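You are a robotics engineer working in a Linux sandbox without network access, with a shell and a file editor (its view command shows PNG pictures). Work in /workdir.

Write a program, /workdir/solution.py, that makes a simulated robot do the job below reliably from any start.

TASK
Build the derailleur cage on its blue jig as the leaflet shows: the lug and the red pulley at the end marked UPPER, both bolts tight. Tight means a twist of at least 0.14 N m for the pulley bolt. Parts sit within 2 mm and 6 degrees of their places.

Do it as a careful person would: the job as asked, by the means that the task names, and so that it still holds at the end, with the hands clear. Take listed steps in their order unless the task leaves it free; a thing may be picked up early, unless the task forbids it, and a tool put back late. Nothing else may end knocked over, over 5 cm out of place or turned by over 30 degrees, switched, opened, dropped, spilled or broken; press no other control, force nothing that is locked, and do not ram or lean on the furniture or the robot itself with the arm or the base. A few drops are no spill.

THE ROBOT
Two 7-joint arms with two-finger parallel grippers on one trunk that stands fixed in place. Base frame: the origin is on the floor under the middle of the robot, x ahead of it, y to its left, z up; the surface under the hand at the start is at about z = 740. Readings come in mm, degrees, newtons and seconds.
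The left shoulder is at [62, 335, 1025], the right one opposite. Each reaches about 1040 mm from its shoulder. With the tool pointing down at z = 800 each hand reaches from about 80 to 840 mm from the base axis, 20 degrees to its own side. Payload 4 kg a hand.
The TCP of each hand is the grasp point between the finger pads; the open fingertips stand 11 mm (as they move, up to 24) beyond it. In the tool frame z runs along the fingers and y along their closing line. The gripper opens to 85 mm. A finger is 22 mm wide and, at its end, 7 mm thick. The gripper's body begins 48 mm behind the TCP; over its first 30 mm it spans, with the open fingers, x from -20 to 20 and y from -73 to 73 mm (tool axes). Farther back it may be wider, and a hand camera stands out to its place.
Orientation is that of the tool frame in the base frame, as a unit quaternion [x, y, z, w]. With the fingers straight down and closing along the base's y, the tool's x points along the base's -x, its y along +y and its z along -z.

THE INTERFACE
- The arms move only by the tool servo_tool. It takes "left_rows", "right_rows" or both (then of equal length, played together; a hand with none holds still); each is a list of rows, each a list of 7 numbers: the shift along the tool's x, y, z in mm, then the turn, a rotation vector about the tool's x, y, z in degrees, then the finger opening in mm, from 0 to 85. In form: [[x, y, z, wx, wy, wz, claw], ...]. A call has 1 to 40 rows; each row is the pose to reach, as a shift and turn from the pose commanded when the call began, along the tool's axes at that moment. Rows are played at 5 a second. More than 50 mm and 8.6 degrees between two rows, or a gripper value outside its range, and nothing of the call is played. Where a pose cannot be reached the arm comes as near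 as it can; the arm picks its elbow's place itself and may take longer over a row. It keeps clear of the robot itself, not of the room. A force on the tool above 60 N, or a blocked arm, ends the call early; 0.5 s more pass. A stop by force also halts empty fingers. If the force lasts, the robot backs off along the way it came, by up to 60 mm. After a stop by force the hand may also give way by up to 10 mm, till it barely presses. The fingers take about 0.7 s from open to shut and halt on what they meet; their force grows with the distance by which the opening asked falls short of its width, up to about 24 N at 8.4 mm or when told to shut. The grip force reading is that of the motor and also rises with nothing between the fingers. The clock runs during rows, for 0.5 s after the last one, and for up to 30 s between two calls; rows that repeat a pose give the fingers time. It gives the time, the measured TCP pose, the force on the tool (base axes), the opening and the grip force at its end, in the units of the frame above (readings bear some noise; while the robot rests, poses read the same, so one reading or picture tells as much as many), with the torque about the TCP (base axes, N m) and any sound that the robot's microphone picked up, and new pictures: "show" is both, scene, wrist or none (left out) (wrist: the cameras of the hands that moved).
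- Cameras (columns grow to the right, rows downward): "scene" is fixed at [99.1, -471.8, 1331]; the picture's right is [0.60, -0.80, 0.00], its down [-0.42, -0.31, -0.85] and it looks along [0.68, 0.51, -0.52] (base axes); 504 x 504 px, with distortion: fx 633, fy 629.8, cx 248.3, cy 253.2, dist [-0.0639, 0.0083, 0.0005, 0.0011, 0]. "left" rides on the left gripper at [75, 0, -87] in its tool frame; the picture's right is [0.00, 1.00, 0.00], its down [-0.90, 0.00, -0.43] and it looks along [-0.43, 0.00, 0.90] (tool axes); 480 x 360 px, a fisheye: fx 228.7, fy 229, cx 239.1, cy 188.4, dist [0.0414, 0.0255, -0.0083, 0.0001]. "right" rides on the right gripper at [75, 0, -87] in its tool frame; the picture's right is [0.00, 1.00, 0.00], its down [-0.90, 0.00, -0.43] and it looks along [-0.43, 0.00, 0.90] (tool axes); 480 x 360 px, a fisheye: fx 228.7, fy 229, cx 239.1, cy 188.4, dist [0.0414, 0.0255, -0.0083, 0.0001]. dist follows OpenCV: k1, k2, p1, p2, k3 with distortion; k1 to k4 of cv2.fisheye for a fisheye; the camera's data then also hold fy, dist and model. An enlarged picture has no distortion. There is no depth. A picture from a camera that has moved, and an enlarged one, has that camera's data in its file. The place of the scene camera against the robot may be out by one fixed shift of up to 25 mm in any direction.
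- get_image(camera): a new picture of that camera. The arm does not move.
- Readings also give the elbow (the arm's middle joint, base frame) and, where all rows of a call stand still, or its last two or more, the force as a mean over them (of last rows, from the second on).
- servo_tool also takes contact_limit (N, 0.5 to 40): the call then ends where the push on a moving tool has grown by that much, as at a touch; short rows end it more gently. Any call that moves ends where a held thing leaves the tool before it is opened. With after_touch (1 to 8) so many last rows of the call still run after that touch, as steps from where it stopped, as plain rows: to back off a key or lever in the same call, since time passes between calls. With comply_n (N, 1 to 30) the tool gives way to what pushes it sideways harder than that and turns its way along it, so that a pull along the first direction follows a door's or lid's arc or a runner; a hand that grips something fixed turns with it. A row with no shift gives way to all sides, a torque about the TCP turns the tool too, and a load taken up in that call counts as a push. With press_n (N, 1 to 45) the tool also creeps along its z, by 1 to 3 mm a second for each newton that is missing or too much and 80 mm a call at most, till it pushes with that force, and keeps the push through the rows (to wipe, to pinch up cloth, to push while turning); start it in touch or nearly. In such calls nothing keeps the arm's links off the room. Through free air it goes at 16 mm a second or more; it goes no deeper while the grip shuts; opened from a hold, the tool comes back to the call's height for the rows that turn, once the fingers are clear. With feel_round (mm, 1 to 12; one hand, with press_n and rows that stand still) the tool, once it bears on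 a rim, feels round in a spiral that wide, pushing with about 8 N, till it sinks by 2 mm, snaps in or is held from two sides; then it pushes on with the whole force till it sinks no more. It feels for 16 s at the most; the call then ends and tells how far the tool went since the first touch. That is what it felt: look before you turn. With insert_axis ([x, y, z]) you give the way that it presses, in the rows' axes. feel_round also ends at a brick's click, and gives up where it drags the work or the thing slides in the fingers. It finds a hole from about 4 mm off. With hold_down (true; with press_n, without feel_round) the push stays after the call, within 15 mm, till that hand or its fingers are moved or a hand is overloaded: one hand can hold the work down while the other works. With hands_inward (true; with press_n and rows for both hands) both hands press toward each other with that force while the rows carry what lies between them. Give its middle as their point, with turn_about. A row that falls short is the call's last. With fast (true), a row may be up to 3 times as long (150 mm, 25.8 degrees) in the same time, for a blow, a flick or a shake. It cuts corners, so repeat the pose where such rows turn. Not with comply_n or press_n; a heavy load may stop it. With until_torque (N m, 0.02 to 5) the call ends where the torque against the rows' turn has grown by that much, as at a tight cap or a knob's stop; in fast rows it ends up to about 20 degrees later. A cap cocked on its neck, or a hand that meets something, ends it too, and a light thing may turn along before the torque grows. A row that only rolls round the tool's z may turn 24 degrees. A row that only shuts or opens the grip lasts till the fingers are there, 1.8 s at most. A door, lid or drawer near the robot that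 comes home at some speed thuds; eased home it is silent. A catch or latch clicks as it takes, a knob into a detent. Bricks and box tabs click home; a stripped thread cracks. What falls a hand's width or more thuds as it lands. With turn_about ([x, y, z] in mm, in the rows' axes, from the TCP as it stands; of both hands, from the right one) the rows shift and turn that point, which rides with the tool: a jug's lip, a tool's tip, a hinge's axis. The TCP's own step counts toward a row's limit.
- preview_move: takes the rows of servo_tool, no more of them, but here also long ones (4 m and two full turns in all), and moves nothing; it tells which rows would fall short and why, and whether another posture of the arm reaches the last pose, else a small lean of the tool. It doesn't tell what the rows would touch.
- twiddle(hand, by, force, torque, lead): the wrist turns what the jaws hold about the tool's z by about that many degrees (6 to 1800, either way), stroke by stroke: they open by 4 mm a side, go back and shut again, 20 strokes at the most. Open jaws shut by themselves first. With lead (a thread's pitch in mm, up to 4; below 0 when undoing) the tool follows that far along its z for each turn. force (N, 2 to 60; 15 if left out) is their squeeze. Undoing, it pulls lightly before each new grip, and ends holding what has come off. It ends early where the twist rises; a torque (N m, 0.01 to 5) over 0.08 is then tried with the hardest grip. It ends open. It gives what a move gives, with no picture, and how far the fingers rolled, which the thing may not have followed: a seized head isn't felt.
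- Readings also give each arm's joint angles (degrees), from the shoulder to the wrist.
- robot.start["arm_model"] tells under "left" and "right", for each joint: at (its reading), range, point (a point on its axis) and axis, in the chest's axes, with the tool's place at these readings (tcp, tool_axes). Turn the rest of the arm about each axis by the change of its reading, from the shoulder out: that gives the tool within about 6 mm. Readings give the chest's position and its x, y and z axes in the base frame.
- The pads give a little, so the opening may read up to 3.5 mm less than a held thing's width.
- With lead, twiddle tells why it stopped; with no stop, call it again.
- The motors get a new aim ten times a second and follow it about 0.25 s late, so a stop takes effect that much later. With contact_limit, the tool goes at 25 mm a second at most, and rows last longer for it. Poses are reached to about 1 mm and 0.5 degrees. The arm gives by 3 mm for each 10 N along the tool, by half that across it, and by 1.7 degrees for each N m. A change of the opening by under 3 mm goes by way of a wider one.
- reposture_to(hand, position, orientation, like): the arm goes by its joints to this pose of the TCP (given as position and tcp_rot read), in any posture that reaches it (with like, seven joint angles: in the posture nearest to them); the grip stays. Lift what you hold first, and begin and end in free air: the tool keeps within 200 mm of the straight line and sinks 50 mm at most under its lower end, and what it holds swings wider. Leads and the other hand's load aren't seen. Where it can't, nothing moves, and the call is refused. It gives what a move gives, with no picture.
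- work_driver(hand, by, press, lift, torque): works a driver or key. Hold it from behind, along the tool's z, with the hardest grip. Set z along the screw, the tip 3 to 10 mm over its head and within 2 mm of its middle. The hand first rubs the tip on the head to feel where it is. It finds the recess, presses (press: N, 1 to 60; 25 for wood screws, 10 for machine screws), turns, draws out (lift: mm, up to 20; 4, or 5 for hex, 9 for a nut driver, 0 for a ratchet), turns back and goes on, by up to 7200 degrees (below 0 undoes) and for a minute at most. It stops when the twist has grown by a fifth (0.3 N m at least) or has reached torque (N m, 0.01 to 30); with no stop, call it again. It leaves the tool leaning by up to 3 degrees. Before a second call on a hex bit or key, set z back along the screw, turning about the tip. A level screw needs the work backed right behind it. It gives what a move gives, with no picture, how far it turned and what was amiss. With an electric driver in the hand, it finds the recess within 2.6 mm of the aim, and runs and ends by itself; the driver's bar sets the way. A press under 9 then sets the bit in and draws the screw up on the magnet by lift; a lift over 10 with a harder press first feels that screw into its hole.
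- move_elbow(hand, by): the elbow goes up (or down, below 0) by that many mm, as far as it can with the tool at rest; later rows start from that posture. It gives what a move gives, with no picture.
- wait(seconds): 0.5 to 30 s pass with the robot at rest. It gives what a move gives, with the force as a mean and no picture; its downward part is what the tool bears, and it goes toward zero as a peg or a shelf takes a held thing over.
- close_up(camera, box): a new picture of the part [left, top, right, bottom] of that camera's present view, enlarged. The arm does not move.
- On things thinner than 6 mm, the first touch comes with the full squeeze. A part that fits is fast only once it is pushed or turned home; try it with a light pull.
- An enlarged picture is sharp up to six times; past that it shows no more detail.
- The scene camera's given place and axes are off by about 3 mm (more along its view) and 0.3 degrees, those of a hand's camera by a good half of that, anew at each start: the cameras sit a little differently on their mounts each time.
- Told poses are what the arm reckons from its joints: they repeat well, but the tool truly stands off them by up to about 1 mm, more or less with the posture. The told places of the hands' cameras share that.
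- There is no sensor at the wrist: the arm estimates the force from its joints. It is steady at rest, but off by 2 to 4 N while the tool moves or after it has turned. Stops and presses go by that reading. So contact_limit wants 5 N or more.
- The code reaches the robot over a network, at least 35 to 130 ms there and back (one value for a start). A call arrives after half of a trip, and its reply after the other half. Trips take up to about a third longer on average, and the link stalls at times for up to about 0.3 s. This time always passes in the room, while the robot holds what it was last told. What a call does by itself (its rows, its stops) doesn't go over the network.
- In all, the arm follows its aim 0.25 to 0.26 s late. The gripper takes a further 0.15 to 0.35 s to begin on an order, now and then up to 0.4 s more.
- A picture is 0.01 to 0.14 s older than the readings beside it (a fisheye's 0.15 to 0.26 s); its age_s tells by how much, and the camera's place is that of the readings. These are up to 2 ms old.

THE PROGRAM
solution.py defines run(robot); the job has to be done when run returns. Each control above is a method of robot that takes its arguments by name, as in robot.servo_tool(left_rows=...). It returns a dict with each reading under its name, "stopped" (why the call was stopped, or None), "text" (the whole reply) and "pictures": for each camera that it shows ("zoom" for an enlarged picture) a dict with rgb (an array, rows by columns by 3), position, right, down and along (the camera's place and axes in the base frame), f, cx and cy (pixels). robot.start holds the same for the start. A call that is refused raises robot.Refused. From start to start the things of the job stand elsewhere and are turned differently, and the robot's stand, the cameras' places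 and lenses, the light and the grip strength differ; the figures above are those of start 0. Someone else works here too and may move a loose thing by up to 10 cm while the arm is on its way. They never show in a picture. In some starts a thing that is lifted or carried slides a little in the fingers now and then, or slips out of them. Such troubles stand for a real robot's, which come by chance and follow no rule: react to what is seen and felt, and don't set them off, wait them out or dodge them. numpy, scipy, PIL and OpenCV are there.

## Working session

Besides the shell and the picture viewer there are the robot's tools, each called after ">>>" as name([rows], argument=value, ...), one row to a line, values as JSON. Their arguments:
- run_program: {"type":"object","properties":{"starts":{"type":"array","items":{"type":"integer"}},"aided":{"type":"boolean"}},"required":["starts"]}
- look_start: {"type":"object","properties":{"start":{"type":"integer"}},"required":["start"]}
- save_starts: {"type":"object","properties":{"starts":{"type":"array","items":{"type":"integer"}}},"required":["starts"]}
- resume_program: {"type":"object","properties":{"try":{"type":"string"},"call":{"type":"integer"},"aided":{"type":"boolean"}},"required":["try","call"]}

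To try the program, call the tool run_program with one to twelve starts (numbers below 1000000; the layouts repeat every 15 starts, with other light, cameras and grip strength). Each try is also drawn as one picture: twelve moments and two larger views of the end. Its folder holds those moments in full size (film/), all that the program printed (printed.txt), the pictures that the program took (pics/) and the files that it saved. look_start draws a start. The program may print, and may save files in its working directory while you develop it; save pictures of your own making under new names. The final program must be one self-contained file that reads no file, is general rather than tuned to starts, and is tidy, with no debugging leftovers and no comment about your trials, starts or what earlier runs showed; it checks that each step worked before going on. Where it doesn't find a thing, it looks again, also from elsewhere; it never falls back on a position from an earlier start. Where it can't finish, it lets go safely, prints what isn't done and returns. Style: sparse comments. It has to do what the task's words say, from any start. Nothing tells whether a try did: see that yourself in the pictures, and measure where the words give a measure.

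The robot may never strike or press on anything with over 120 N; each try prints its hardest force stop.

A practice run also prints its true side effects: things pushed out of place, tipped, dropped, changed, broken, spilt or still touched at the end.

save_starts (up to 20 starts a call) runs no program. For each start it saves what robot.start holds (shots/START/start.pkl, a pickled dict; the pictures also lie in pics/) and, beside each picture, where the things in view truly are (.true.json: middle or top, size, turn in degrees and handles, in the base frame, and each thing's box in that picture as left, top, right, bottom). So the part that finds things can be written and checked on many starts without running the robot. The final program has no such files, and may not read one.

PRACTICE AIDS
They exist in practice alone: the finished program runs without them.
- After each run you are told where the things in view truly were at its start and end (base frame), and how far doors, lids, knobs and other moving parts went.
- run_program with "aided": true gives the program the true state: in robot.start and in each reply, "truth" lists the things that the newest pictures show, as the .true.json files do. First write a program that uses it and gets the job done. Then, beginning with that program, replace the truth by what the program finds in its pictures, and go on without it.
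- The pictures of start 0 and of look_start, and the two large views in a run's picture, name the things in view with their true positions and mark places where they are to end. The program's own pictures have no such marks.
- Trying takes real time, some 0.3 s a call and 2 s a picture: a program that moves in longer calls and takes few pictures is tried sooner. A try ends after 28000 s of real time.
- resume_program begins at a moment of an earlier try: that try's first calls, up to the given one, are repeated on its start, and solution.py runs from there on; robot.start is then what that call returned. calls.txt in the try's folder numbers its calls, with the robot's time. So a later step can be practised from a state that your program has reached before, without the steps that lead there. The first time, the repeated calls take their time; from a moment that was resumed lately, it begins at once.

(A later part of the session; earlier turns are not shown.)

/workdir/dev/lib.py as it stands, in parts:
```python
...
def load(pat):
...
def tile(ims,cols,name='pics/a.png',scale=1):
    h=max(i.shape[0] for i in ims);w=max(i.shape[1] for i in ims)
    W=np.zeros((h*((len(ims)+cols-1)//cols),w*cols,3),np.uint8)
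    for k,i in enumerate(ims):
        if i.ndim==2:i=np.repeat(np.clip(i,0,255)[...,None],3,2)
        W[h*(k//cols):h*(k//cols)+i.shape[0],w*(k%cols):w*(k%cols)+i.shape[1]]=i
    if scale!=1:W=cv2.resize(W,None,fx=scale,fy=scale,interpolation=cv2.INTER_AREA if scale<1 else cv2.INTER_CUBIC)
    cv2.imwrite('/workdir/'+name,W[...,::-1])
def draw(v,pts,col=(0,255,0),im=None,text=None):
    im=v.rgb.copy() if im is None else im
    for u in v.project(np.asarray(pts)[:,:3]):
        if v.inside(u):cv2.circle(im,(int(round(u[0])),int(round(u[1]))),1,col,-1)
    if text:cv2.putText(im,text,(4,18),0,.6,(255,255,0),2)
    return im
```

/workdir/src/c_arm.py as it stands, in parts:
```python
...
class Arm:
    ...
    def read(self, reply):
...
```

```bash
cd /workdir; cat src/c_arm.py src/d_parts.py src/z_debug.py; cat dev/lib.py
```

```text
# ---------------------------------------------------------------- the hands

WIDE_OPEN = 85.
CAMERA_MOUNT = Pose([75, 0, -87], rot(-25.47 * EY) @ rot(90 * EZ))


def tip_length(opening):
    """How far the fingertips stand beyond the TCP."""
    return np.sqrt(57.2 ** 2 - (opening / 2 - 5.6) ** 2) - 32.6


def gripper_boxes(opening):
    half, tip = opening / 2, tip_length(opening)
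    boxes = [((-30, -45, -110), (30, 45, -60)), ((-21, -25, -60), (21, 25, -47))]
    for side in (-1, 1):
        for width, inner, outer, back, front in ((11.2, half + .2, half + 7.5, tip - 38, tip + .2),
                                                 (8, half + 7, half + 15, tip - 38, tip - 6),
                                                 (16, half * .85, half + 24, tip - 55, tip - 38),
                                                 (20, half * .5, half + 30, -60, tip - 55)):
            low, high = sorted((side * inner, side * outer))
            boxes.append(((-width, low, back), (width, high, front)))
    return [(vec(*low), vec(*high)) for low, high in boxes]


def finger_edges(side):
    """Dark-to-light edges of an open finger's pad, in the tool frame."""
    y, tip, heel, half, corner = 42.84, 11.1, -26.58, 10.92, 4.93
    flat, rim = half - corner, vec(np.cos(.6), 0, np.sin(.6)) * corner
    edges = np.vstack([
        line((-half, y, heel + 2), (-half, y, tip - corner), 24, -EY),
        arc((-flat, y, tip - corner), corner, 6, 0, 90, u=-EX, v=EZ),
        line((-flat, y, tip), (flat, y, tip), 12, EZ),
        line(rim + (flat, y + 1.5, tip - corner), rim + (flat, y + 6, tip - corner), 14, EX),
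        line((half, y + 1.74, heel + 1), (half, y + 1.74, tip - corner), 20, EY),
        line((half, y + 6.81, heel + 1), (half, y + 6.81, tip - 14), 14, -EY),
        line((-half, y + .5, heel), (-half, y + 3.5, heel), 10, -EX)])
    return edges * np.tile([1, side, 1], 3)


class Arm:
    def __init__(self, robot, name):
        self.robot, self.name = robot, name
        self.side = 1 if name == 'left' else -1
        model = robot.start['arm_model'][name]
        self.shoulder = Pose(robot.start['chest position'], np.array(robot.start['chest axes']).T)(model['point'][1])
        self.lens = View(robot.start['pictures'][name], CAMERA_MOUNT)
        self.read(robot.start)
        self.told_offset = self.pose.local(robot.start['pictures'][name]['position'])
        self.aim, self.doubt, self.claw = self.pose, .2, WIDE_OPEN

    @staticmethod
    def yaw_of(R):
        return wrap(heading(R[:, 1]) + 90)

    @property
    def yaw(self):
        """The commanded yaw, counted on past half a turn as the last joint is wound."""
        wound = -self.side * self.joints[6]
        return wound + wrap(self.yaw_of(self.aim.R) - wound)

    def read(self, reply):
        def value(key):
            return reply[f'{self.name}_{key}']
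        self.reply = reply
        self.pose = Pose(value('position'), Rotation.from_quat(value('tcp_rot')).as_matrix())
        self.force, self.torque = vec(*value('contact_force')), vec(*value('ft_torque'))
        self.opening, self.elbow, self.joints = value('opening'), vec(*value('elbow')), vec(*value('joint angles'))
        return reply

    def resync(self, reply):
        """Takes the readings of a call that chose its own end pose."""
        self.read(reply)
        self.aim, self.doubt = self.pose, 1.
        return reply

    def play(self, poses, claws, pressing=False, **options):
        """Rows are relative to the commanded pose, so that is tracked through the scatter of the readings."""
        start = self.aim
        rows = [[*map(float, start.local(pose.p)), *map(float, turn_of(start.R.T @ pose.R)), float(claw)]
                for pose, claw in zip(poses, claws)]
        reply = self.read(self.robot.servo_tool(**{f'{self.name}_rows': np.round(rows, 4).tolist()}, **options))
        self.aim, self.claw = poses[-1], claws[-1]
        self.doubt += (norm(self.aim.p - start.p) / 200) ** 2 + .01
        if reply['stopped'] and 'press_n' not in options:
            way = unit(self.aim.p - start.p)
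            self.aim = self.aim.shifted(way * (way @ (self.pose.p - self.aim.p)))
        shift, turn = self.pose.p - self.aim.p, turn_of(self.pose.R @ self.aim.R.T)
        if 'press_n' in options or norm(turn) > 1.5 or norm(shift) > (8 if pressing else 2):
            self.aim, self.doubt = self.pose, 1.
        elif not pressing and not reply['stopped'] and norm(self.aim.p - start.p) > 1:
            gain = self.doubt = self.doubt / (1 + self.doubt)
            self.aim = self.aim.nudged(np.r_[gain * shift, .3 * turn * (norm(rows[-1][3:6]) > 1)])
        return reply

    def path(self, goals, step):
        poses, at, yaw = [], self.aim, self.yaw
        for goal in goals:
            turn = self.yaw_of(goal.R) - yaw if norm(goal.R - at.R) > 1e-6 else 0.
            first = rot(-yaw * EZ) @ at.R
            swing = turn_of(rot(-(yaw + turn) * EZ) @ goal.R @ first.T)
            count = int(np.ceil(max(norm(goal.p - at.p) / step, np.hypot(turn, norm(swing)) / 7.8, 1e-3)))
            for t in np.arange(1, count + 1) / count:
                poses.append(Pose(at.p + t * (goal.p - at.p), rot((yaw + t * turn) * EZ) @ rot(t * swing) @ first))
            at, yaw = goal, yaw + turn
        return poses

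    def move(self, *goals, claw=None, step=35., settle=0, **options):
        """Goes through the goals; tells whether it arrived."""
        poses = self.path(goals, step) + [goals[-1]] * settle
        while poses:
            count = 1
            while count < min(40, len(poses)) and norm(turn_of(self.aim.R.T @ poses[count].R)) < 165:
                count += 1
            if self.play(poses[:count], [self.claw if claw is None else claw] * count, **options)['stopped']:
                return False
            poses = self.path(poses[count:count + 1], step + 3) + poses[count + 1:]
        return norm(self.pose.p - goals[-1].p) < 2.5

    def shift(self, by, **options):
        return self.move(self.aim.shifted(by), **options)

    def grip(self, *claws):
        self.play([self.aim] * len(claws), claws)

    def rest(self, seconds=.5):
        self.read(self.robot.wait(seconds=seconds))

    def view_of(self, picture):
        told = told_pose(picture)
        R = told.R @ CAMERA_MOUNT.R.T
        self.told_offset += .15 * ((told.p - self.pose.p) @ R - self.told_offset)
        hand = Pose(told.p - R @ self.told_offset, R)
        return View(picture, hand @ self.lens.pose, hand, self.opening)

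    def look(self):
        return self.view_of(self.robot.get_image(camera=self.name)['pictures'][self.name])

    def zoom(self, point, radius):
        local = self.pose.local(point)
        half = float(np.clip(radius / norm(local - self.lens.pose.p) * self.lens.f[0], 34, 130))
        middle = np.clip(self.lens.project(local), half, self.lens.size - half)
        box = np.round(np.r_[middle - half, middle + half]).tolist()
        return self.view_of(self.robot.close_up(camera=self.name, box=box)['pictures']['zoom'])

    def calibrate(self):
        """Finds how the camera sits on its mount from the outline of the open fingers."""
        grid = np.stack(np.meshgrid(*[np.arange(-6, 6.1, .5)] * 3), -1).reshape(-1, 3)
        sights, score = [], 0
        for side in (-1, 1):
            view = self.zoom(self.pose([0, 47 * side, -9]), 24)
            view.pose, view.hand = CAMERA_MOUNT, None
            grey = view.rgb.mean(2)
            edges = finger_edges(side)[::2]
            across = 3 * edge_pixels(view, edges)[1]
            pixels, soft = view.project(edges[:, :3] + grid[:, None]), smooth(np.log(grey + 10), 2.5)
            score = score + np.clip(sample(soft, pixels + across) - sample(soft, pixels - across), -.1, .5).mean(1)
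            sights.append((view, -smooth(grey, .8)))
        edges = np.vstack([finger_edges(-1), finger_edges(1)])
        fingers, share = fit_pose(sights, lambda eye: edges, Pose(grid[score.argmax()]),
                                  (3, 3, 3, .2, .2, .2), (.7, .4, .25, .25), 2.5)
        if share > .6:
            self.lens.pose = fingers.inverse() @ CAMERA_MOUNT
        note('calibration', self.name, share, self.lens.pose.p - CAMERA_MOUNT.p, turn_of(fingers.R))  #D
        return share > .6


# ---------------------------------------------------------------- shapes of the parts

POST_X, POST_TOP, POST_BORE = 46., 12.5, 2.21
PIN_X, PIN_TOP, JIG_SEAT, JIG_BASE = 11., 41.5, 34., 6.
BOLT_TIP = -12.


def silhouette(contour, eye, low, high, chamfer):
    """The edges at which a chamfered slab with this contour ends, seen from the eye."""
    outward = contour[:, 6:]
    above = eye[2] - (low + high) / 2 + 1e-6
    slope = -((eye - contour[:, :3]) * outward).sum(1) / above
    steep = abs(slope) < 1
    edges = contour.copy()
    edges[:, 2] = np.where(slope > 0, high - chamfer * steep, low + chamfer * steep)
    edges[:, :3] -= outward * chamfer * ~steep[:, None]
    edges[:, 6:] = unit(outward + slope[:, None] * EZ)
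    return edges


def cylinder(eye, radius, low, high, chamfer, count=40, centre=(0, 0, 0)):
    edges = [silhouette(arc(centre, radius, count), eye, low, high, chamfer)]
    toward = unit(eye - centre)
    flank = int(norm(toward[:2]) * (high - low - 2 * chamfer) * count / (7 * radius))
    for side in (-1, 1) if flank > 1 else ():
        out = side * unit(np.cross(EZ, toward))
        foot = centre + radius * out
        edges.append(line(foot + (low + chamfer) * EZ, foot + (high - chamfer) * EZ, flank, out))
    return np.vstack(edges)


def bore(eye, centre, radius, half, chamfer, count):
    edges = silhouette(arc(centre, radius, count, hole=True), eye, -half, half, chamfer)
    way = eye - edges[:, :3]
    mouth = edges[:, :2] + way[:, :2] * (np.sign(eye[2]) * half - edges[:, 2:3]) / (way[:, 2:] + 1e-6)
    return edges[np.linalg.norm(mouth - vec(*centre)[:2], axis=1) < radius + chamfer + .01]


def both_sides(x0, x1, y, count, hole=False):
    return np.vstack([line((x0, side * y, 0), (x1, side * y, 0), count, (-side if hole else side) * EY)
                      for side in (-1, 1)])


def shield_outline(eye):
    return np.vstack([cylinder(eye, 10, -.8, .8, .4, 60),
                      arc((0, 0, .8 * np.sign(eye[2])), 3.9, 16, hole=True)])


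def bush_outline(eye):
    return np.vstack([cylinder(eye, 6, -2.5, 2.5, .45, 48), bore(eye, (0, 0, 0), 3.5, 2.5, .45, 20)])


def bolt_outline(eye):
    shank = cylinder(eye, 2, BOLT_TIP, -3, .4, 16)
    way = eye - shank[:, :3]
    under_head = shank[:, :2] + way[:, :2] * (-3 - shank[:, 2:3]) / (way[:, 2:] + 1e-6)
    seen = (shank[:, 2] < -4) & ((np.linalg.norm(under_head, axis=1) > 4.3) | (eye[2] < 0))
    edges = [cylinder(eye, 4, -3, 3, .45, 40), shank[seen]]
    if unit(eye)[2] > .4:
        edges.append(arc((0, 0, 3), 2.7, 20, hole=True))
    return np.vstack(edges)


def pulley_outline(teeth, radius, window_ring, window):
    tooth = [line((radius, -.7, 0), (radius, .7, 0), 2, EX)]
    for side in (-1, 1):
        tooth.append(line((radius - .8, 1.68 * side, 0), (radius - 3.2, 2.2 * side, 0), 2, unit((.22, side, 0))))
    root = level(180 / teeth)
    tooth.append(arc((radius - 2.2) * root, 4, 3, 150 + 180 / teeth, 210 + 180 / teeth, hole=True))
    contour = np.vstack([placed(np.vstack(tooth), Pose(R=rot(360 * k / teeth * EZ))) for k in range(teeth)])

    def outline(eye):
        return silhouette(contour, eye, -1.1, 1.1, .3)
    return outline


def post_mouths(eye=None):
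    return np.vstack([arc((side * POST_X, 0, POST_TOP), POST_BORE, 30, hole=True) for side in (-1, 1)])


OUTER_CONTOUR = np.vstack([both_sides(-28, 28, 10, 14), arc((-POST_X, 0, 0), 16, 30, 65, 295),
                           arc((POST_X, 0, 0), 16, 12, 10, 115), arc((62.8, -14.1, 0), 8, 12, -110, 30),
                           both_sides(21, 29, 2.6, 3, True), both_sides(-29, -21, 2.6, 3, True)])
INNER_CONTOUR = np.vstack([both_sides(-32, 32, 10, 14), arc((-POST_X, 0, 0), 13, 24, 70, 290),
                           arc((POST_X, 0, 0), 13, 24, -110, 110),
                           both_sides(8, 23, 2.6, 5, True), both_sides(-23, -8, 2.6, 5, True)])


def outer_outline(eye):
    edges = silhouette(OUTER_CONTOUR, eye, -1.5, 1.5, .35)
    return np.vstack([edges, post_mouths()]) if unit(eye)[2] > .3 else edges


def inner_outline(eye):
    return np.vstack([silhouette(INNER_CONTOUR, eye, -1.5, 1.5, .35),
                      *(bore(eye, (side * POST_X, 0, 0), 3.6, 1.5, .35, 12) for side in (-1, 1))])


def slab_contour(x, y, count):
    ends = placed(both_sides(8 - y, y - 8, x, count), Pose(R=rot(90 * EZ)))
    return np.vstack([both_sides(8 - x, x - 8, y, count), ends])


def jig_outline(eye):
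    edges = [silhouette(slab_contour(75, 35, 10), eye, 0, JIG_BASE, .5)]
    for side in (-1, 1):
        edges += [arc((side * POST_X, 0, JIG_SEAT), 11, 30), arc((side * PIN_X, 0, PIN_TOP), 1.65, 16),
                  cylinder(eye, 3, JIG_SEAT, PIN_TOP - 3, 0, 20, vec(side * PIN_X, 0, 0))]
    return np.vstack(edges)


class Kind:
    """A sort of part: its outline, the width gripped, half its height there, and half its length."""

    def __init__(self, name, outline, width, half, reach, teeth=0):
        self.name, self.outline, self.teeth = name, outline, teeth
        self.width, self.half, self.reach = width, half, reach
        self.is_plate = reach > 50


SHIELD = Kind('dust shield', shield_outline, 20, .8, 10)
BUSH = Kind('bush', bush_outline, 12, 2.5, 6)
BOLT = Kind('bolt', bolt_outline, 8, 3, 4)
RED = Kind('red pulley', pulley_outline(11, 24.5, 14, 3), 49, 2.5, 24.5, 11)
PURPLE = Kind('purple pulley', pulley_outline(13, 28.5, 16, 4.8), 57, 2.5, 28.5, 13)
OUTER = Kind('outer plate', outer_outline, 20, 1.5, 68)
INNER = Kind('inner plate', inner_outline, 20, 1.5, 59)


import pickle as _pk, time as _time
np.set_printoptions(precision=2, suppress=True, linewidth=200)
_N = [0]; _LOG = []
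def note(*a):
    print(f'[{_N[0]}]', *[round(x, 2) if isinstance(x, float) else x for x in a], flush=True)
def keep(tag, **data):
    with open('keep.pkl', 'ab') as f: _pk.dump((_N[0], tag, _plain(data)), f)
def _plain(x):
    if isinstance(x, Pose): return ('Pose', x.p, x.R)
    if isinstance(x, View): return ('View', {k: _plain(v) for k, v in x.__dict__.items() if not k.startswith('_')})
    if isinstance(x, dict): return {k: _plain(v) for k, v in x.items()}
    if isinstance(x, list): return [_plain(v) for v in x]
    return x
def _filled(r):
    st = dict(r.start); st['pictures'] = dict(st.get('pictures') or {})
    for c in ('left', 'right', 'scene'):
        if c not in st['pictures']: st['pictures'][c] = r.get_image(camera=c)['pictures'][c]; _N[0] += 1
    return st
class Counted:
    def __init__(s, r):
        s._r = r; s.start = _filled(r); s.Refused = r.Refused; s.truth = r.start.get('truth')
    def __getattr__(s, n):
        f = getattr(s._r, n)
        def call(**k):
            _N[0] += 1
            r = f(**k)
            if r.get('truth'): s.truth = r['truth']
            extra = [l for l in r['text'].split('\n') if not l.startswith(('time_s', 'left_', 'right_', 'chest', 'left joints', 'right joints')) and 'of its own' not in l and l.strip()]
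            if extra and n not in ('preview_move', 'get_image'): note('  ' + n, ' | '.join(extra).replace('the force on the tool changed by as much as was asked; the commanded pose now lies on the row\'s line, as far along as the tool got', 'touch'))
            return r
        return call
def quiet(): print('.'+' '*2100+'.')
import glob,pickle,sys,os
for f in sorted(glob.glob('/workdir/src/[a-z]_*.py')): exec(compile(open(f).read(),f,'exec'))
def keep(*a,**k):pass
def _un(x):
    if isinstance(x,tuple) and x and isinstance(x[0],str) and x[0]=='Pose': return Pose(x[1],x[2])
    if isinstance(x,tuple) and x and isinstance(x[0],str) and x[0]=='View':
        v=View.__new__(View);v.__dict__.update(_un(x[1]));return v
    if isinstance(x,dict): return {k:_un(v) for k,v in x.items()}
    if isinstance(x,list): return [_un(v) for v in x]
    return x
def load(pat):
    out=[]
    for fn in sorted(glob.glob(f'/workdir/runs/{pat}/keep.pkl')):
        with open(fn,'rb') as f:
            while True:
                try:n,t,d=pickle.load(f)
                except (EOFError,pickle.UnpicklingError):break
                d=_un(d);d['n']=n;d['tag']=t;d['run']=fn.split('/')[-2];out.append(d)
    return out
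def ortho(v,c,hx,hy,res,z=None,grid=None,gain=1):
    X,Y=np.meshgrid(c[0]+hx-np.arange(0,2*hx,res),c[1]+hy-np.arange(0,2*hy,res),indexing='ij')
    u=v.project(np.stack([X,Y,X*0+(c[2] if z is None else z)],-1));im=np.clip(sample(v.rgb,u)*v.inside(u)[...,None].astype(float)*gain,0,255).astype(np.uint8)
    im=np.ascontiguousarray(im)
    if grid:
        for x in np.arange(-(hx//grid)*grid,hx,grid):
            for y in np.arange(-(hy//grid)*grid,hy,grid): cv2.circle(im,(int(round((hy-y)/res)),int(round((hx-x)/res))),1+(x==0 and y==0),(0,255,0),-1)
    return im
def tile(ims,cols,name='pics/a.png',scale=1):
    h=max(i.shape[0] for i in ims);w=max(i.shape[1] for i in ims)
    W=np.zeros((h*((len(ims)+cols-1)//cols),w*cols,3),np.uint8)
    for k,i in enumerate(ims):
        if i.ndim==2:i=np.repeat(np.clip(i,0,255)[...,None],3,2)
        W[h*(k//cols):h*(k//cols)+i.shape[0],w*(k%cols):w*(k%cols)+i.shape[1]]=i
    if scale!=1:W=cv2.resize(W,None,fx=scale,fy=scale,interpolation=cv2.INTER_AREA if scale<1 else cv2.INTER_CUBIC)
    cv2.imwrite('/workdir/'+name,W[...,::-1])
def draw(v,pts,col=(0,255,0),im=None,text=None):
    im=v.rgb.copy() if im is None else im
    for u in v.project(np.asarray(pts)[:,:3]):
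        if v.inside(u):cv2.circle(im,(int(round(u[0])),int(round(u[1]))),1,col,-1)
    if text:cv2.putText(im,text,(4,18),0,.6,(255,255,0),2)
    return im
```

```bash
cd /workdir; cat dev/e3lib.py dev/e13.py; cat dev/e10.py
```

```text
def grasp_pose(kind, c, yaw, lean, under):
    s,co=np.sin(np.radians(abs(lean))),np.cos(np.radians(lean))
    d=min(11,max(3.5,(under+.5)/max(s,1e-3)))
    local=vec((d-11)*np.sign(lean),0,tip_length(kind.width-1)-(kind.half+under-d*s)/co)
    R=tool_axes(yaw,lean)
    return Pose(c-R@local,R)
def shots(A,kind,pose):
    if kind.is_plate: return [A.zoom(pose([s*38,0,3]),30) for s in (-1,1)]
    return [A.zoom(pose.p,kind.reach+6)]
def measure(A,kind,pose,tag,sp=(5,5,.3,.1,.1,3),span=4):
    vs=shots(A,kind,pose)
    p=slide_search(vs[0],kind.outline,[pose],span)[0][1]
    p,sh=fit_pose(colour_sights(vs),kind.outline,p,sp)
    keep(tag,kind=kind.name,views=vs,guess=pose,fit=p);note(tag,kind.name,p.p,'d',p.p-pose.p,p.yaw,tilt_of(p.axis),sh)
    return p,vs[0].hand
def pick(A,kind,guess,yaw,lean,under):
    g=grasp_pose(kind,guess.p,yaw,lean,under)
    A.move(Pose(at_height(A.aim.p,max(A.aim.p[2],850)),A.aim.R),Pose(at_height(g.p,850),g.R),g.shifted(25*EZ),claw=kind.width+10,settle=1)
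    p,_=measure(A,kind,guess,'pre')
    g=grasp_pose(kind,p.p,yaw+(wrap(p.yaw-guess.yaw) if kind.is_plate else 0),lean,under)
    A.move(g.shifted(12*EZ),g,step=5,contact_limit=8)
    A.grip(0,0);note('gripped',A.opening,A.force,A.pose.p-g.p)
    held=A.pose.inverse()@p;held.p[1]=0
    A.shift(25*EZ,step=8,settle=1)
    q,h=measure(A,kind,A.pose@held,'lifted',(5,5,.3,.5,.5,3))
    note('held',held.p,(h.inverse()@q).p,A.opening)
    return h.inverse()@q
def posts(A,base):
    vs=[A.zoom(base([s*POST_X,0,POST_TOP]),12) for s in (-1,1)]
    p=slide_search(vs[0],post_mouths,[base],2.5)[0][1]
    p,sh=fit_pose([(v,smooth(v.rgb.mean(2),.8)) for v in vs],post_mouths,p,(3,3,3,.01,.01,2))
    keep('posts',views=vs,fit=p);note('posts',p.p,p.yaw,sh)
    return p
def lower(A,kind,held,seat,R,entry,clear):
    def at(h):return Pose(seat.p+h*EZ-R@held.p,R)
    A.move(at(entry+20),at(entry+3),settle=1,step=20)
    q,h=measure(A,kind,A.pose@held,'hover',(5,5,.3,.5,.5,3));held=h.inverse()@q
    if kind.is_plate:R=seat.R@held.R.T
    A.move(at(entry+1.5),at(clear),step=1.5,contact_limit=8,pressing=True)
    note('lowered',A.pose(held.p)-seat.p,A.force,A.opening)
    measure(A,kind,A.pose@held,'down',(5,5,.3,.5,.5,3))
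    A.grip(kind.width+6,kind.width+6)
    A.shift(30*EZ,step=10,settle=1)
    return measure(A,kind,Pose(seat.p,(A.pose@held).R),'after',(3,3,3,.5,.5,3))[0]
def place(A,kind,held,base,side,z,entry,clear,yaw=0,lean=0):
    R=tool_axes(yaw,lean);seat=base([side*POST_X,0,z])
    look=Pose(base([side*POST_X,0,POST_TOP])-R@vec(40,0,60),R)
    A.move(Pose(at_height(A.aim.p,look.p[2]),A.aim.R),look,settle=2,step=25)
    base=posts(A,base)
    lower(A,kind,held,Pose(base([side*POST_X,0,z]),base.R),R,entry,clear)
    return base
def truth(robot):
    robot.get_image(camera='scene')
    for t in robot.truth:
        if abs(t['centre'][1]-130)<70 and t['name']!='leaflet':note('T',t['name'],t['centre'],t['yaw'],t['tilt'],t['foot_top_z'])
def run(robot):
    robot=Counted(robot)
    L=Arm(robot,'left');R=Arm(robot,'right')
    L.calibrate();R.calibrate()
    T={}
    def tr():
        for t in robot.truth:T[(t['name'],round(t['centre'][0]/4),round(t['centre'][1]/4))]=t
    tr();n0=len(T)
    for A in (L,R):
        A.move(Pose([480,230*A.side,1010],tool_axes(0,22)),settle=2);keep('over',views=[A.look()]);tr()
    o=[t for t in T.values() if t['name']=='outer cage plate'][0]['centre']
    J=vec(round((o[0]+29-580)/50)*50+580,round((o[1]-184+70)/50)*50-70,750)
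    def park(A):A.move(Pose([400,360*A.side,1000],tool_axes(0)))
    def survey(A,c,xs,ys):
        Rr=tool_axes(0,25);A.move(Pose(J+[*c,290]-Rr@CAMERA_MOUNT.p,Rr),settle=2)
        keep('survey',views=[A.look()]+[A.zoom(J+[x,y,0],85) for x in xs for y in ys]);robot.get_image(camera=A.name);tr();note(A.joints)
    park(R);survey(L,(20,130),(-30,120),(0,150,290));park(L)
    survey(R,(40,-150),(-30,120),(-270,-140,0))
    for t in list(T.values()):
        c=vec(*t['centre'])
        if t['name'] in('pulley bolt','pulley bush','dust shield','inner cage plate') and (c[2]<759) and c[0]<J[0]+140:
            A=L if c[1]>J[1]+60 else R
            if A is L:park(R)
            Rr=tool_axes(0,25);vs=[]
            for dy in (50,0) if c[1]>J[1]-170 or c[0]<J[0]-30 else (130,90):
                g=Pose(c+[-25,dy,65],Rr)
                A.move(*([Pose(at_height(A.aim.p,930),A.aim.R),Pose(at_height(g.p,930),Rr)] if not vs else []),g,settle=2,claw=40,contact_limit=None if 0 else 30) if 0 else A.move(*([Pose(at_height(A.aim.p,930),A.aim.R),Pose(at_height(g.p,930),Rr)] if not vs else []),g,settle=2,claw=40)
                vs.append(A.zoom(c,75 if 'plate' in t['name'] else 22))
            keep('near',views=vs,truth=t);A.move(Pose(at_height(A.aim.p,930),A.aim.R))
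            if A is L:park(L)
    keep('truth',things=list(T.values()),J=J)
    if J[0]==580:
        for yaw,lean in ((20,10),(20,35),(20,50),(60,50),(-20,50),(-20,30),(60,30),(20,0),(100,-40),(170,-40),(170,0),(20,0)):
            R.move(Pose([560,-150,950],tool_axes(yaw,lean)));note(yaw,lean,R.joints,R.elbow)
    quiet()
def byaw(robot,cam='left'):
    robot.get_image(camera=cam)
    return [(t['name'][:3],t['centre'][:2],t['yaw'],t['tilt'],t['foot_top_z'][0]) for t in robot.truth if t['name'] in('pulley bolt','outer cage plate','hex driver') and (t['centre'][1]>100 or t['name'][0]=='h')]
def bit_outline(eye):
    toward=heading(eye)
    out=level(toward+90)
    return np.vstack([line(2.15*s*out+1.5*EZ,2.15*s*out+16*EZ,14,s*out) for s in (-1,1)]+[arc((0,0,0),2.1,12,toward-50,toward+50)])
def head_top(eye):
    return arc((0,0,0),2.75,30,hole=True)
def run(robot):
    robot=Counted(robot)
    R=Arm(robot,'right');R.claw=16;L=Arm(robot,'left')
    R.lens.pose=Pose(CAMERA_MOUNT.p+[2.1,-.87,-2],rot([.06,-.02,-.06])@CAMERA_MOUNT.R)
    L.lens.pose=Pose(CAMERA_MOUNT.p+[-1.17,1.01,-1.83],rot([-.03,-.07,.12])@CAMERA_MOUNT.R)
    th=27
    T=tool_axes(20,th);d=vec(717,-103,748.5);g=Pose(d+90*EZ-5*T[:,2],T)
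    R.move(Pose([600,40,930],T),claw=45)
    R.move(g.shifted(85*EZ),g,step=15,settle=1)
    R.grip(0,0,0);tip=R.pose.local(d);note(R.opening,byaw(robot,'right'))
    R.shift(65*EZ,step=6);note(R.opening,byaw(robot,'right'))
    keep('own',views=[R.look()])
    c=vec(639,176,794.5);TL=tool_axes(0,20)
    L.move(Pose(c+[0,195,190]-TL@CAMERA_MOUNT.p,TL),claw=0,settle=2)
    v=L.zoom(c,10);head,sh=fit_pose([(v,smooth(v.rgb.mean(2),.8))],head_top,slide_search(v,head_top,[Pose(c)],3)[0][1],(3,3,.01,.01,.01,.01));note('head',head.p,sh)
    keep('head',views=[v],fit=head)
    yaw=45
    def at(h):T=tool_axes(yaw,th);return Pose(c+h*EZ-T@tip,T)
    def see():
        v=L.zoom(head.p,10);g=Pose(R.pose(tip))
        p,sh=fit_pose([(v,-smooth(v.rgb.mean(2),.8))],bit_outline,slide_search(v,bit_outline,[g],4)[0][1],(5,5,.01,2,2,.01));keep('bit',views=[v],fit=p,guess=g)
        note('bit',p.p-head.p,'guess',g.p-head.p,sh,p.axis);return p.p
    R.move(at(20),at(4),settle=2);note(R.joints,byaw(robot))
    tip=R.pose.local(see());c=head.p.copy()
    R.move(at(2),settle=2);tip=R.pose.local(see())
    R.move(at(-4),step=1,contact_limit=7,pressing=True);note(R.force);see()
    for k in range(14):
        tip=R.pose.local(see())
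        yaw+=5
        R.move(at(-2.5),pressing=True,settle=1);note(yaw,R.pose(tip)-c,R.force,*byaw(robot))
        if (R.pose(tip)-c)[2]<-1.7:break
    R.move(at(-6),step=1,contact_limit=7,pressing=True);note(R.pose(tip)-c,R.force,byaw(robot));h=(R.pose(tip)-c)[2]-1.5
    for k in range(11):
        yaw-=5
        R.move(at(h),pressing=True,settle=1);note(yaw,R.yaw_of(R.pose.R),R.pose(tip)-c,R.force,R.torque[2],R.opening,*byaw(robot))
    see()
    yaw+=6;R.move(at(h),pressing=True,settle=1);note(R.force,byaw(robot))
    R.move(at(3),step=1,settle=1);note(R.force,byaw(robot));see()
```

```bash
cd /workdir; cat dev/e7.py dev/e12.py; tail -c 5000 runs/023_start1/printed.txt | grep -v '^\. ' | tail -15;  tail -c 5000 runs/023_start2/printed.txt | grep -v '^\. '| tail -15
python3 - <<'E'
exec(open('dev/lib.py').read())
D=load('023*')
ims=[d['views'][0].rgb for d in D if d['tag']=='over']
tile(ims,4)
for d in D:
    if d['tag']=='truth' and d['run'].endswith('start1'):
        print(d['J'])
        for t in d['things']: print(t)
E
```

```text
def byaw(robot,cam='right'):
    robot.get_image(camera=cam)
    return [(t['name'][:9],t['centre'],t['yaw'],t['tilt'],t['foot_top_z']) for t in robot.truth if t['name'] in('pulley bolt','outer cage plate','hex driver')]
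def strokes(A,c,n,z0,lo=-100,hi=140):
    for k in range(n):
        A.move(Pose(at_height(c,z0),tool_axes(hi)),claw=16)
        A.grip(0,0)
        z0-=.8*(hi-lo)/360
        A.move(Pose(at_height(c,max(z0,814.6)),tool_axes(lo)),pressing=True)
        A.grip(16,16);z0=max(z0,814.6)
        note(byaw(A.robot,A.name))
def run(robot):
    robot=Counted(robot)
    L=Arm(robot,'left');L.claw=14;R=Arm(robot,'right');R.calibrate()
    L.lens.pose=Pose(CAMERA_MOUNT.p+[-1.17,1.01,-1.83],rot([-.03,-.07,.12])@CAMERA_MOUNT.R)
    L.shift(80*EZ);L.move(Pose([520,380,950],tool_axes(0)),claw=85)
    Z=lambda p,y=0:Pose(p,rot(y*EZ))
    d=vec(718,-103,0)
    R.move(Pose([600,-100,980],tool_axes(10)),Pose([700,0,900],tool_axes(5,20)))
    held=pick(R,BOLT,Z([759,-34,752]),5,20,1)
    base=Z([638,130,775.5],89)
    base=place(R,BOLT,held,base,-1,POST_TOP+12-5,5,0,40,20)
    c=base([-POST_X,0,0])
    R.move(Pose(at_height(c,840),tool_axes(40)))
    strokes(R,c,10,819)
    R.shift(40*EZ)
def byaw(robot,cam='left'):
    robot.get_image(camera=cam)
    return [(t['name'][:3],t['centre'][:2],t['yaw'],t['tilt'],t['foot_top_z'][0]) for t in robot.truth if t['name'] in('pulley bolt','outer cage plate','hex driver') and (t['centre'][1]>100 or t['name'][0]=='h')]
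def bit_outline(eye):
    toward=heading(eye)
    out=level(toward+90)
    return np.vstack([line(2.15*s*out+1.5*EZ,2.15*s*out+16*EZ,14,s*out) for s in (-1,1)]+[arc((0,0,0),2.1,12,toward-50,toward+50)])
def head_top(eye):
    return arc((0,0,0),2.75,30,hole=True)
def run(robot):
    robot=Counted(robot)
    R=Arm(robot,'right');R.claw=0
    c=vec(639.4,176,792);tip=R.pose.local(c);P=R.pose
    def at(a,h=0):T=rot(a*EZ)@P.R;return Pose(c+h*EZ-T@tip,T)
    note(byaw(robot));y0=R.yaw
    R.play([at(-a) for a in np.arange(2,41,2)],[0]*20,pressing=True,until_torque=.25);a=R.yaw-y0;note(a,R.yaw_of(R.pose.R)-y0,R.torque,*byaw(robot))
    while a>-80:
        a-=6
        R.move(at(a,-1),pressing=True,settle=1);note(a,R.yaw_of(R.pose.R)-y0,R.pose(tip)-c,R.force,R.torque[2],R.opening,R.reply['right_grasp_force'],*byaw(robot))
    a+=12;R.move(at(a,-1),pressing=True,settle=1);note(R.force,byaw(robot))
    R.move(at(a,7),step=1,settle=1);note(R.pose(tip)-c,R.force,byaw(robot))
    quiet()
[4] calibration right 0.98 [-1.01  1.16  2.92] [0.03 0.06 0.01]
[20] [ 32.4  24.2  11.5 105.3  10.   28.5 -30.6]
[30] [ 22.8  28.4  -7.3  98.2  27.6  34.4 -49.1]
[43] 20 10 [ -1.   32.2 -33.   87.8  21.7  56.1 -17. ] [ 281.1 -340.1 1383.1]
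[44] 20 35 [  2.6  19.9 -21.8 115.8  38.1  13.1 -36. ] [ 201.  -329.  1421.1]
[45] 20 50 [ 46.2  21.1  34.  131.8  30.9 -23.8 -34.1] [ 172.  -222.9 1416.1]
[46] 60 50 [  3.8  27.2  10.4 115.8  97.7 -49.1 -50.2] [ 252.9 -322.8 1399. ]
[47] -20 50 [ 88.9  44.9  71.4 117.3  -8.8  12.1 -49.4] [  75.2  -29.  1319.1]
[48] -20 30 [ 70.2  32.3  55.4 104.   -9.9  33.9 -37.2] [ 144.9 -116.8 1377.9]
[49] 60 30 [-14.1  27.7 -28.8 101.8 -17.2  35.   62.8] [ 245.9 -382.9 1399.1]
[50] 20 0 [23.4 34.6  6.5 76.3 -3.8 69.5  3.1] [ 282.2 -240.1 1371.1]
[51] 100 -40 [38.9 47.4  0.4 65.3 33.9 89.3 54.1] [ 305.  -139.9 1309. ]
[52] 170 -40 [ 29.4  22.1  -7.2 114.4  68.7  32.2  77.9] [ 200.  -257.  1414.9]
[53] 170 0 [  0.9  38.7 -34.4  75.9  21.8  71.6 134.1] [ 321.2 -332.1 1355. ]
[54] 20 0 [20.3 34.5  1.6 76.3 -1.3 69.2  1.4] [ 286. -252. 1371.]
[48] 20 10 [ 32.4  28.3  19.5  89.6 -12.2  53.8  10.5] [ 233.  -227.  1393.9]
[49] 20 35 [ 27.8  18.1  10.4 116.7 -20.2  11.3  19.7] [ 179.  -272.9 1423.9]
[50] 20 50 [  4.4  20.6 -18.8 130.3 -16.5 -20.7  18.9] [ 206.1 -324.1 1419. ]
[51] 60 50 [-47.4  50.5 -71.8 114.   28.3  13.6  33.2] [ 269.9 -572.9 1297. ]
[52] -20 50 [  44.5   27.1    1.8  115.8 -100.   -43.2   51.5] [ 201.1 -199.  1399. ]
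[53] -20 30 [  18.6   26.4  -21.   102.1 -130.   -46.8   90.5] [ 237.  -277.1 1403.2]
[54] 60 30 [ -37.7   63.2  -93.9  101.1 -114.6  -58.4  175.2] [ 346.8 -568.1 1220.1]
[55] 20 0 [ -12.    54.3  -73.7   74.6 -128.7  -86.6  143.8] [ 389.  -409.8 1275.2]
[56]   servo_tool right hand out of reach, approached as far as the arm can: row 6 (row 6: joint 6, 7 at its end (1 is at the shoulder); short by 1.0 mm and 7.0 degrees)
[56] 100 -40 [   0.6   69.   -88.7   55.8 -109.5 -117.6  175.1] [ 450.9 -338.1 1181.9]
[57]   servo_tool right hand out of reach, approached as far as the arm can: row 1 (row 1: joint 6, 7 at its end (1 is at the shoulder); short by 1.0 mm and 7.0 degrees)
[57] 170 -40 [   0.5   68.9  -88.7   56.4 -109.6 -117.5  175.2] [ 450.1 -338.  1181.9]
[58]   servo_tool right hand out of reach, approached as far as the arm can: row 1 (row 1: joint 6, 7 at its end (1 is at the shoulder); short by 1.0 mm and 7.0 degrees)
[58] 170 0 [   0.1   68.8  -89.    57.4 -109.5 -116.9  175.6] [ 450. -341. 1183.]
[59] 20 0 [ -13.4   63.3  -89.6   75.1 -115.9  -96.6  137.1] [ 419.9 -428.1 1218.9]
[580.  30. 750.]
{'name': 'outer cage plate', 'centre': [551.0, 214.0, 767.0], 'size': [133.0, 38.0, 14.0], 'yaw': -90.0, 'tilt': 0, 'foot_top_z': [760.0, 774.0]}
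{'name': 'inner cage plate', 'centre': [619.0, 219.0, 756.0], 'size': [118.0, 26.0, 3.0], 'yaw': -90.0, 'tilt': 33, 'foot_top_z': [748.0, 765.0]}
{'name': 'upper pulley', 'centre': [608.0, -115.0, 762.0], 'size': [49.0, 49.0, 5.0], 'yaw': -90.0, 'tilt': 0, 'foot_top_z': [760.0, 765.0]}
{'name': 'pulley bush', 'centre': [560.0, -115.0, 762.0], 'size': [12.0, 12.0, 5.0], 'yaw': -90.0, 'tilt': 0, 'foot_top_z': [760.0, 765.0]}
{'name': 'dust shield', 'centre': [526.0, -98.0, 761.0], 'size': [20.0, 20.0, 2.0], 'yaw': -90.0, 'tilt': 0, 'foot_top_z': [760.0, 762.0]}
{'name': 'dust shield', 'centre': [526.0, -174.0, 761.0], 'size': [20.0, 20.0, 2.0], 'yaw': -90.0, 'tilt': 0, 'foot_top_z': [760.0, 762.0]}
{'name': 'lower pulley', 'centre': [608.0, -193.0, 762.0], 'size': [57.0, 57.0, 5.0], 'yaw': -90.0, 'tilt': 0, 'foot_top_z': [760.0, 765.0]}
{'name': 'pulley bush', 'centre': [560.0, -195.0, 762.0], 'size': [12.0, 12.0, 5.0], 'yaw': -90.0, 'tilt': 0, 'foot_top_z': [760.0, 765.0]}
{'name': 'dust shield', 'centre': [526.0, -136.0, 761.0], 'size': [20.0, 20.0, 2.0], 'yaw': -90.0, 'tilt': 0, 'foot_top_z': [760.0, 762.0]}
{'name': 'dust shield', 'centre': [527.0, -225.0, 755.0], 'size': [20.0, 20.0, 2.0], 'yaw': -94.0, 'tilt': 39, 'foot_top_z': [747.0, 763.0]}
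{'name': 'pulley bolt', 'centre': [745.0, -89.0, 747.0], 'size': [8.0, 8.0, 15.0], 'yaw': -63.0, 'tilt': 0, 'foot_top_z': [740.0, 755.0]}
{'name': 'pulley bolt', 'centre': [764.0, -131.0, 747.0], 'size': [8.0, 8.0, 15.0], 'yaw': 150.0, 'tilt': 0, 'foot_top_z': [740.0, 755.0]}
{'name': 'hex driver', 'centre': [668.0, -203.0, 815.0], 'size': [26.0, 26.0, 135.0], 'yaw': -90.0, 'tilt': 0, 'foot_top_z': [748.0, 883.0]}
{'name': 'nineteen tooth sprocket', 'centre': [528.0, -356.0, 788.0], 'size': [81.0, 81.0, 2.0], 'yaw': 90.0, 'tilt': 90, 'foot_top_z': [748.0, 829.0]}
{'name': 'seventeen tooth sprocket', 'centre': [583.0, -356.0, 784.0], 'size': [73.0, 73.0, 2.0], 'yaw': 90.0, 'tilt': 90, 'foot_top_z': [747.0, 821.0]}
{'name': 'twenty-five tooth sprocket', 'centre': [637.0, -357.0, 801.0], 'size': [105.0, 105.0, 2.0], 'yaw': 90.0, 'tilt': 91, 'foot_top_z': [748.0, 853.0]}
{'name': 'fifteen tooth sprocket', 'centre': [528.0, -472.0, 780.0], 'size': [65.0, 65.0, 2.0], 'yaw': 90.0, 'tilt': 90, 'foot_top_z': [747.0, 813.0]}
{'name': 'twenty-one tooth sprocket', 'centre': [583.0, -472.0, 793.0], 'size': [89.0, 89.0, 2.0], 'yaw': 90.0, 'tilt': 90, 'foot_top_z': [747.0, 838.0]}
```

View /workdir/pics/a.png

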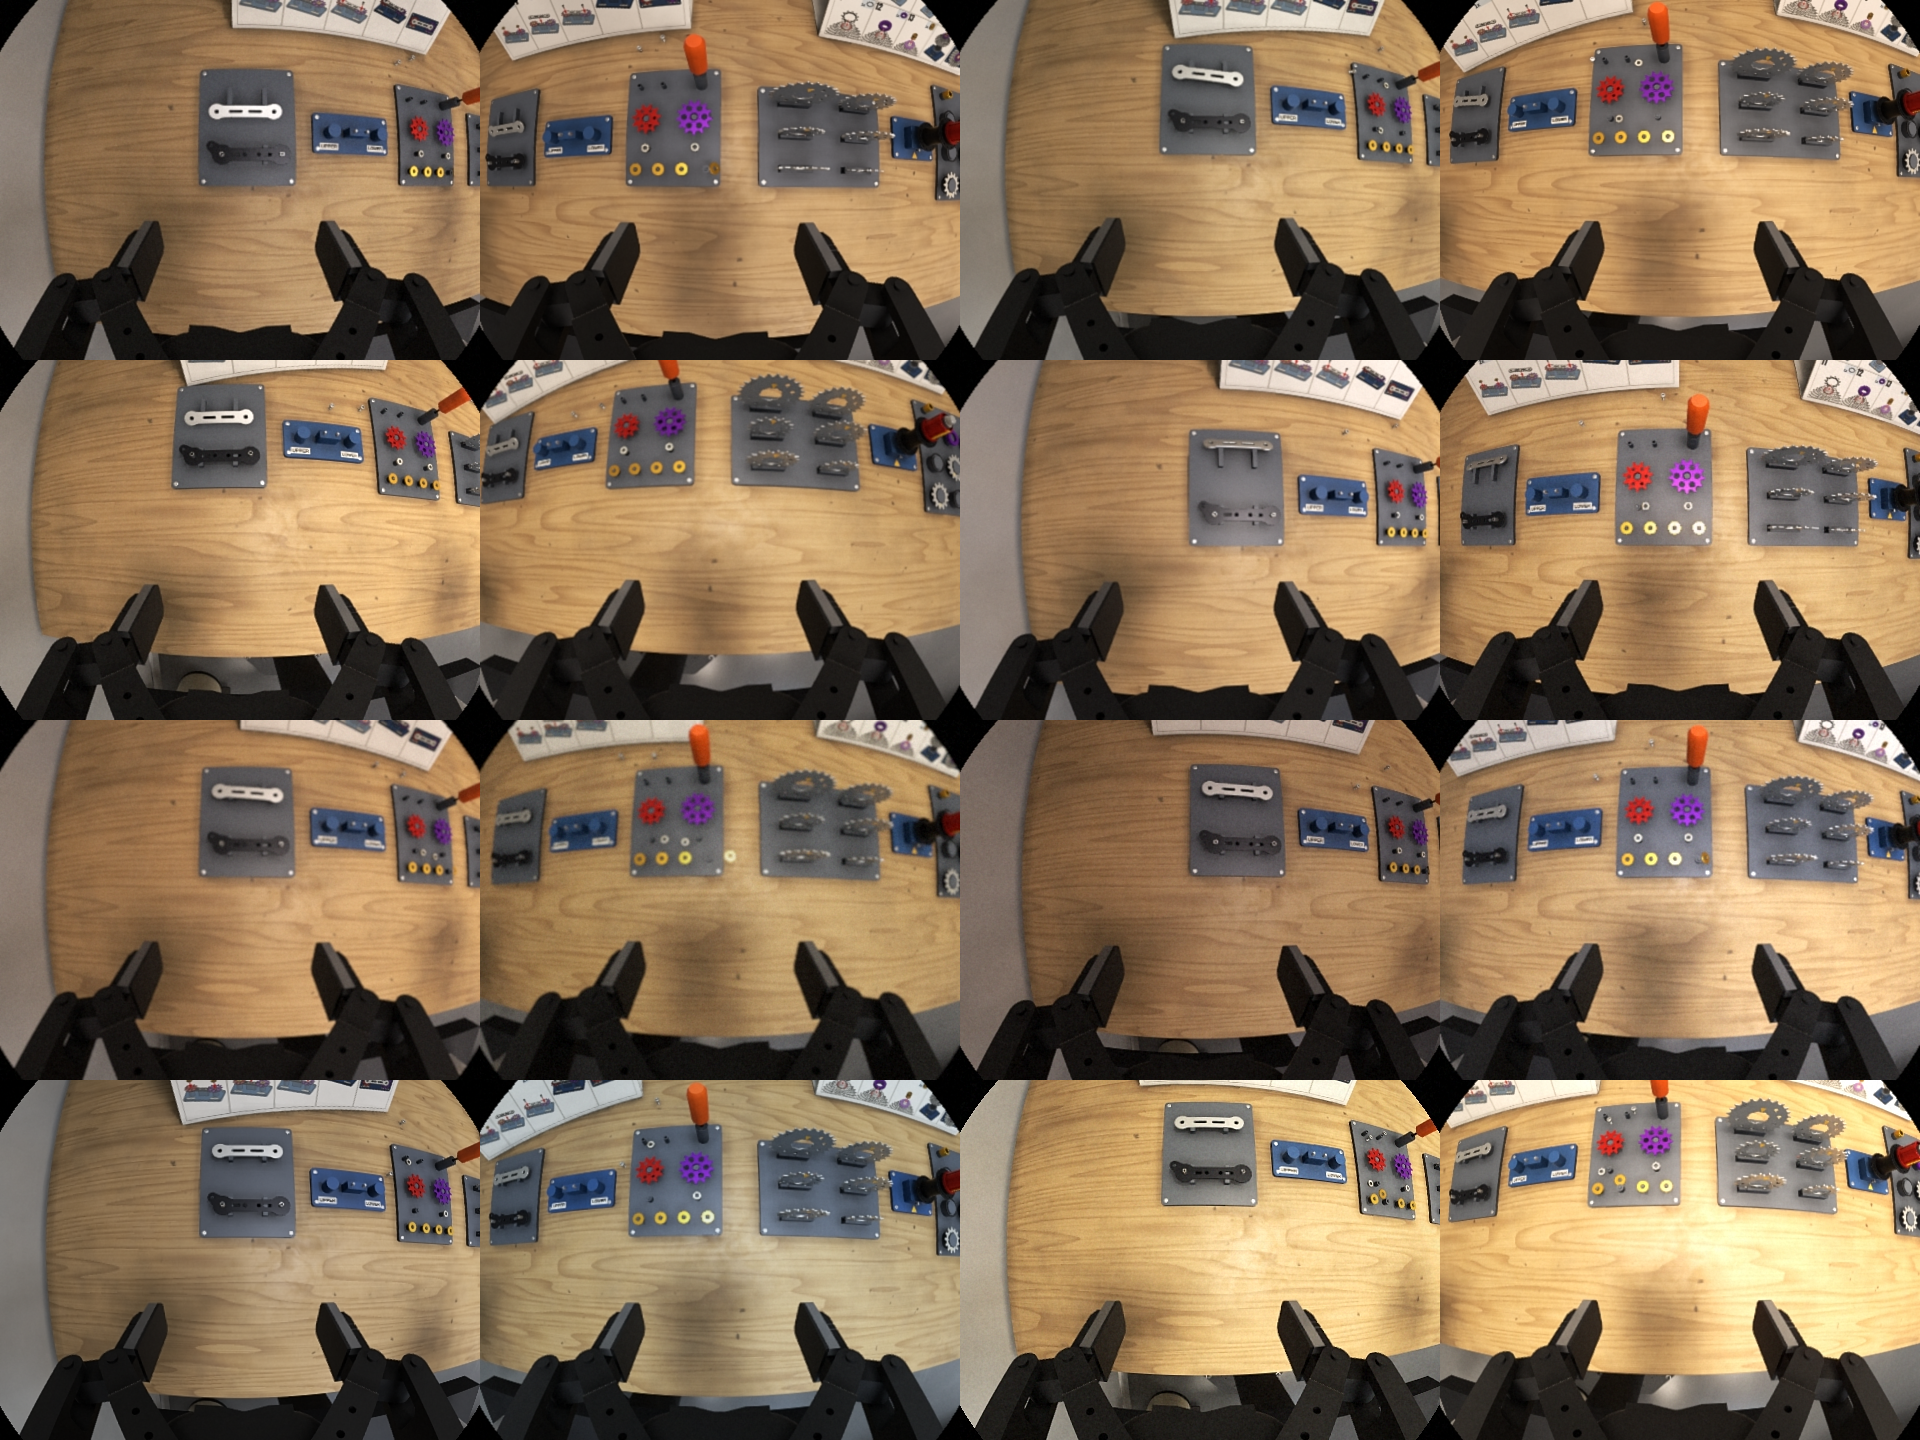

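```bash
cd /workdir; python3 - <<'E'
exec(open('dev/lib.py').read())
D=load('023*')
ims=[]
for r in ('023_start1','023_start8'):
    S=[d for d in D if d['tag']=='survey' and d['run']==r]
    ims+=[v.rgb for v in S[1]['views'][1:]]
tile(ims,4)
ims=[]
for d in D:
    if d['tag']=='near':
        for v in d['views'][:1]: ims.append(cv2.resize(draw(v,np.zeros((0,3)),text=d['run'][9:]+' '+d['truth']['name']),(320,320),interpolation=cv2.INTER_AREA))
tile(ims,6,'pics/b.png')
E
```

```text
(no output)
```

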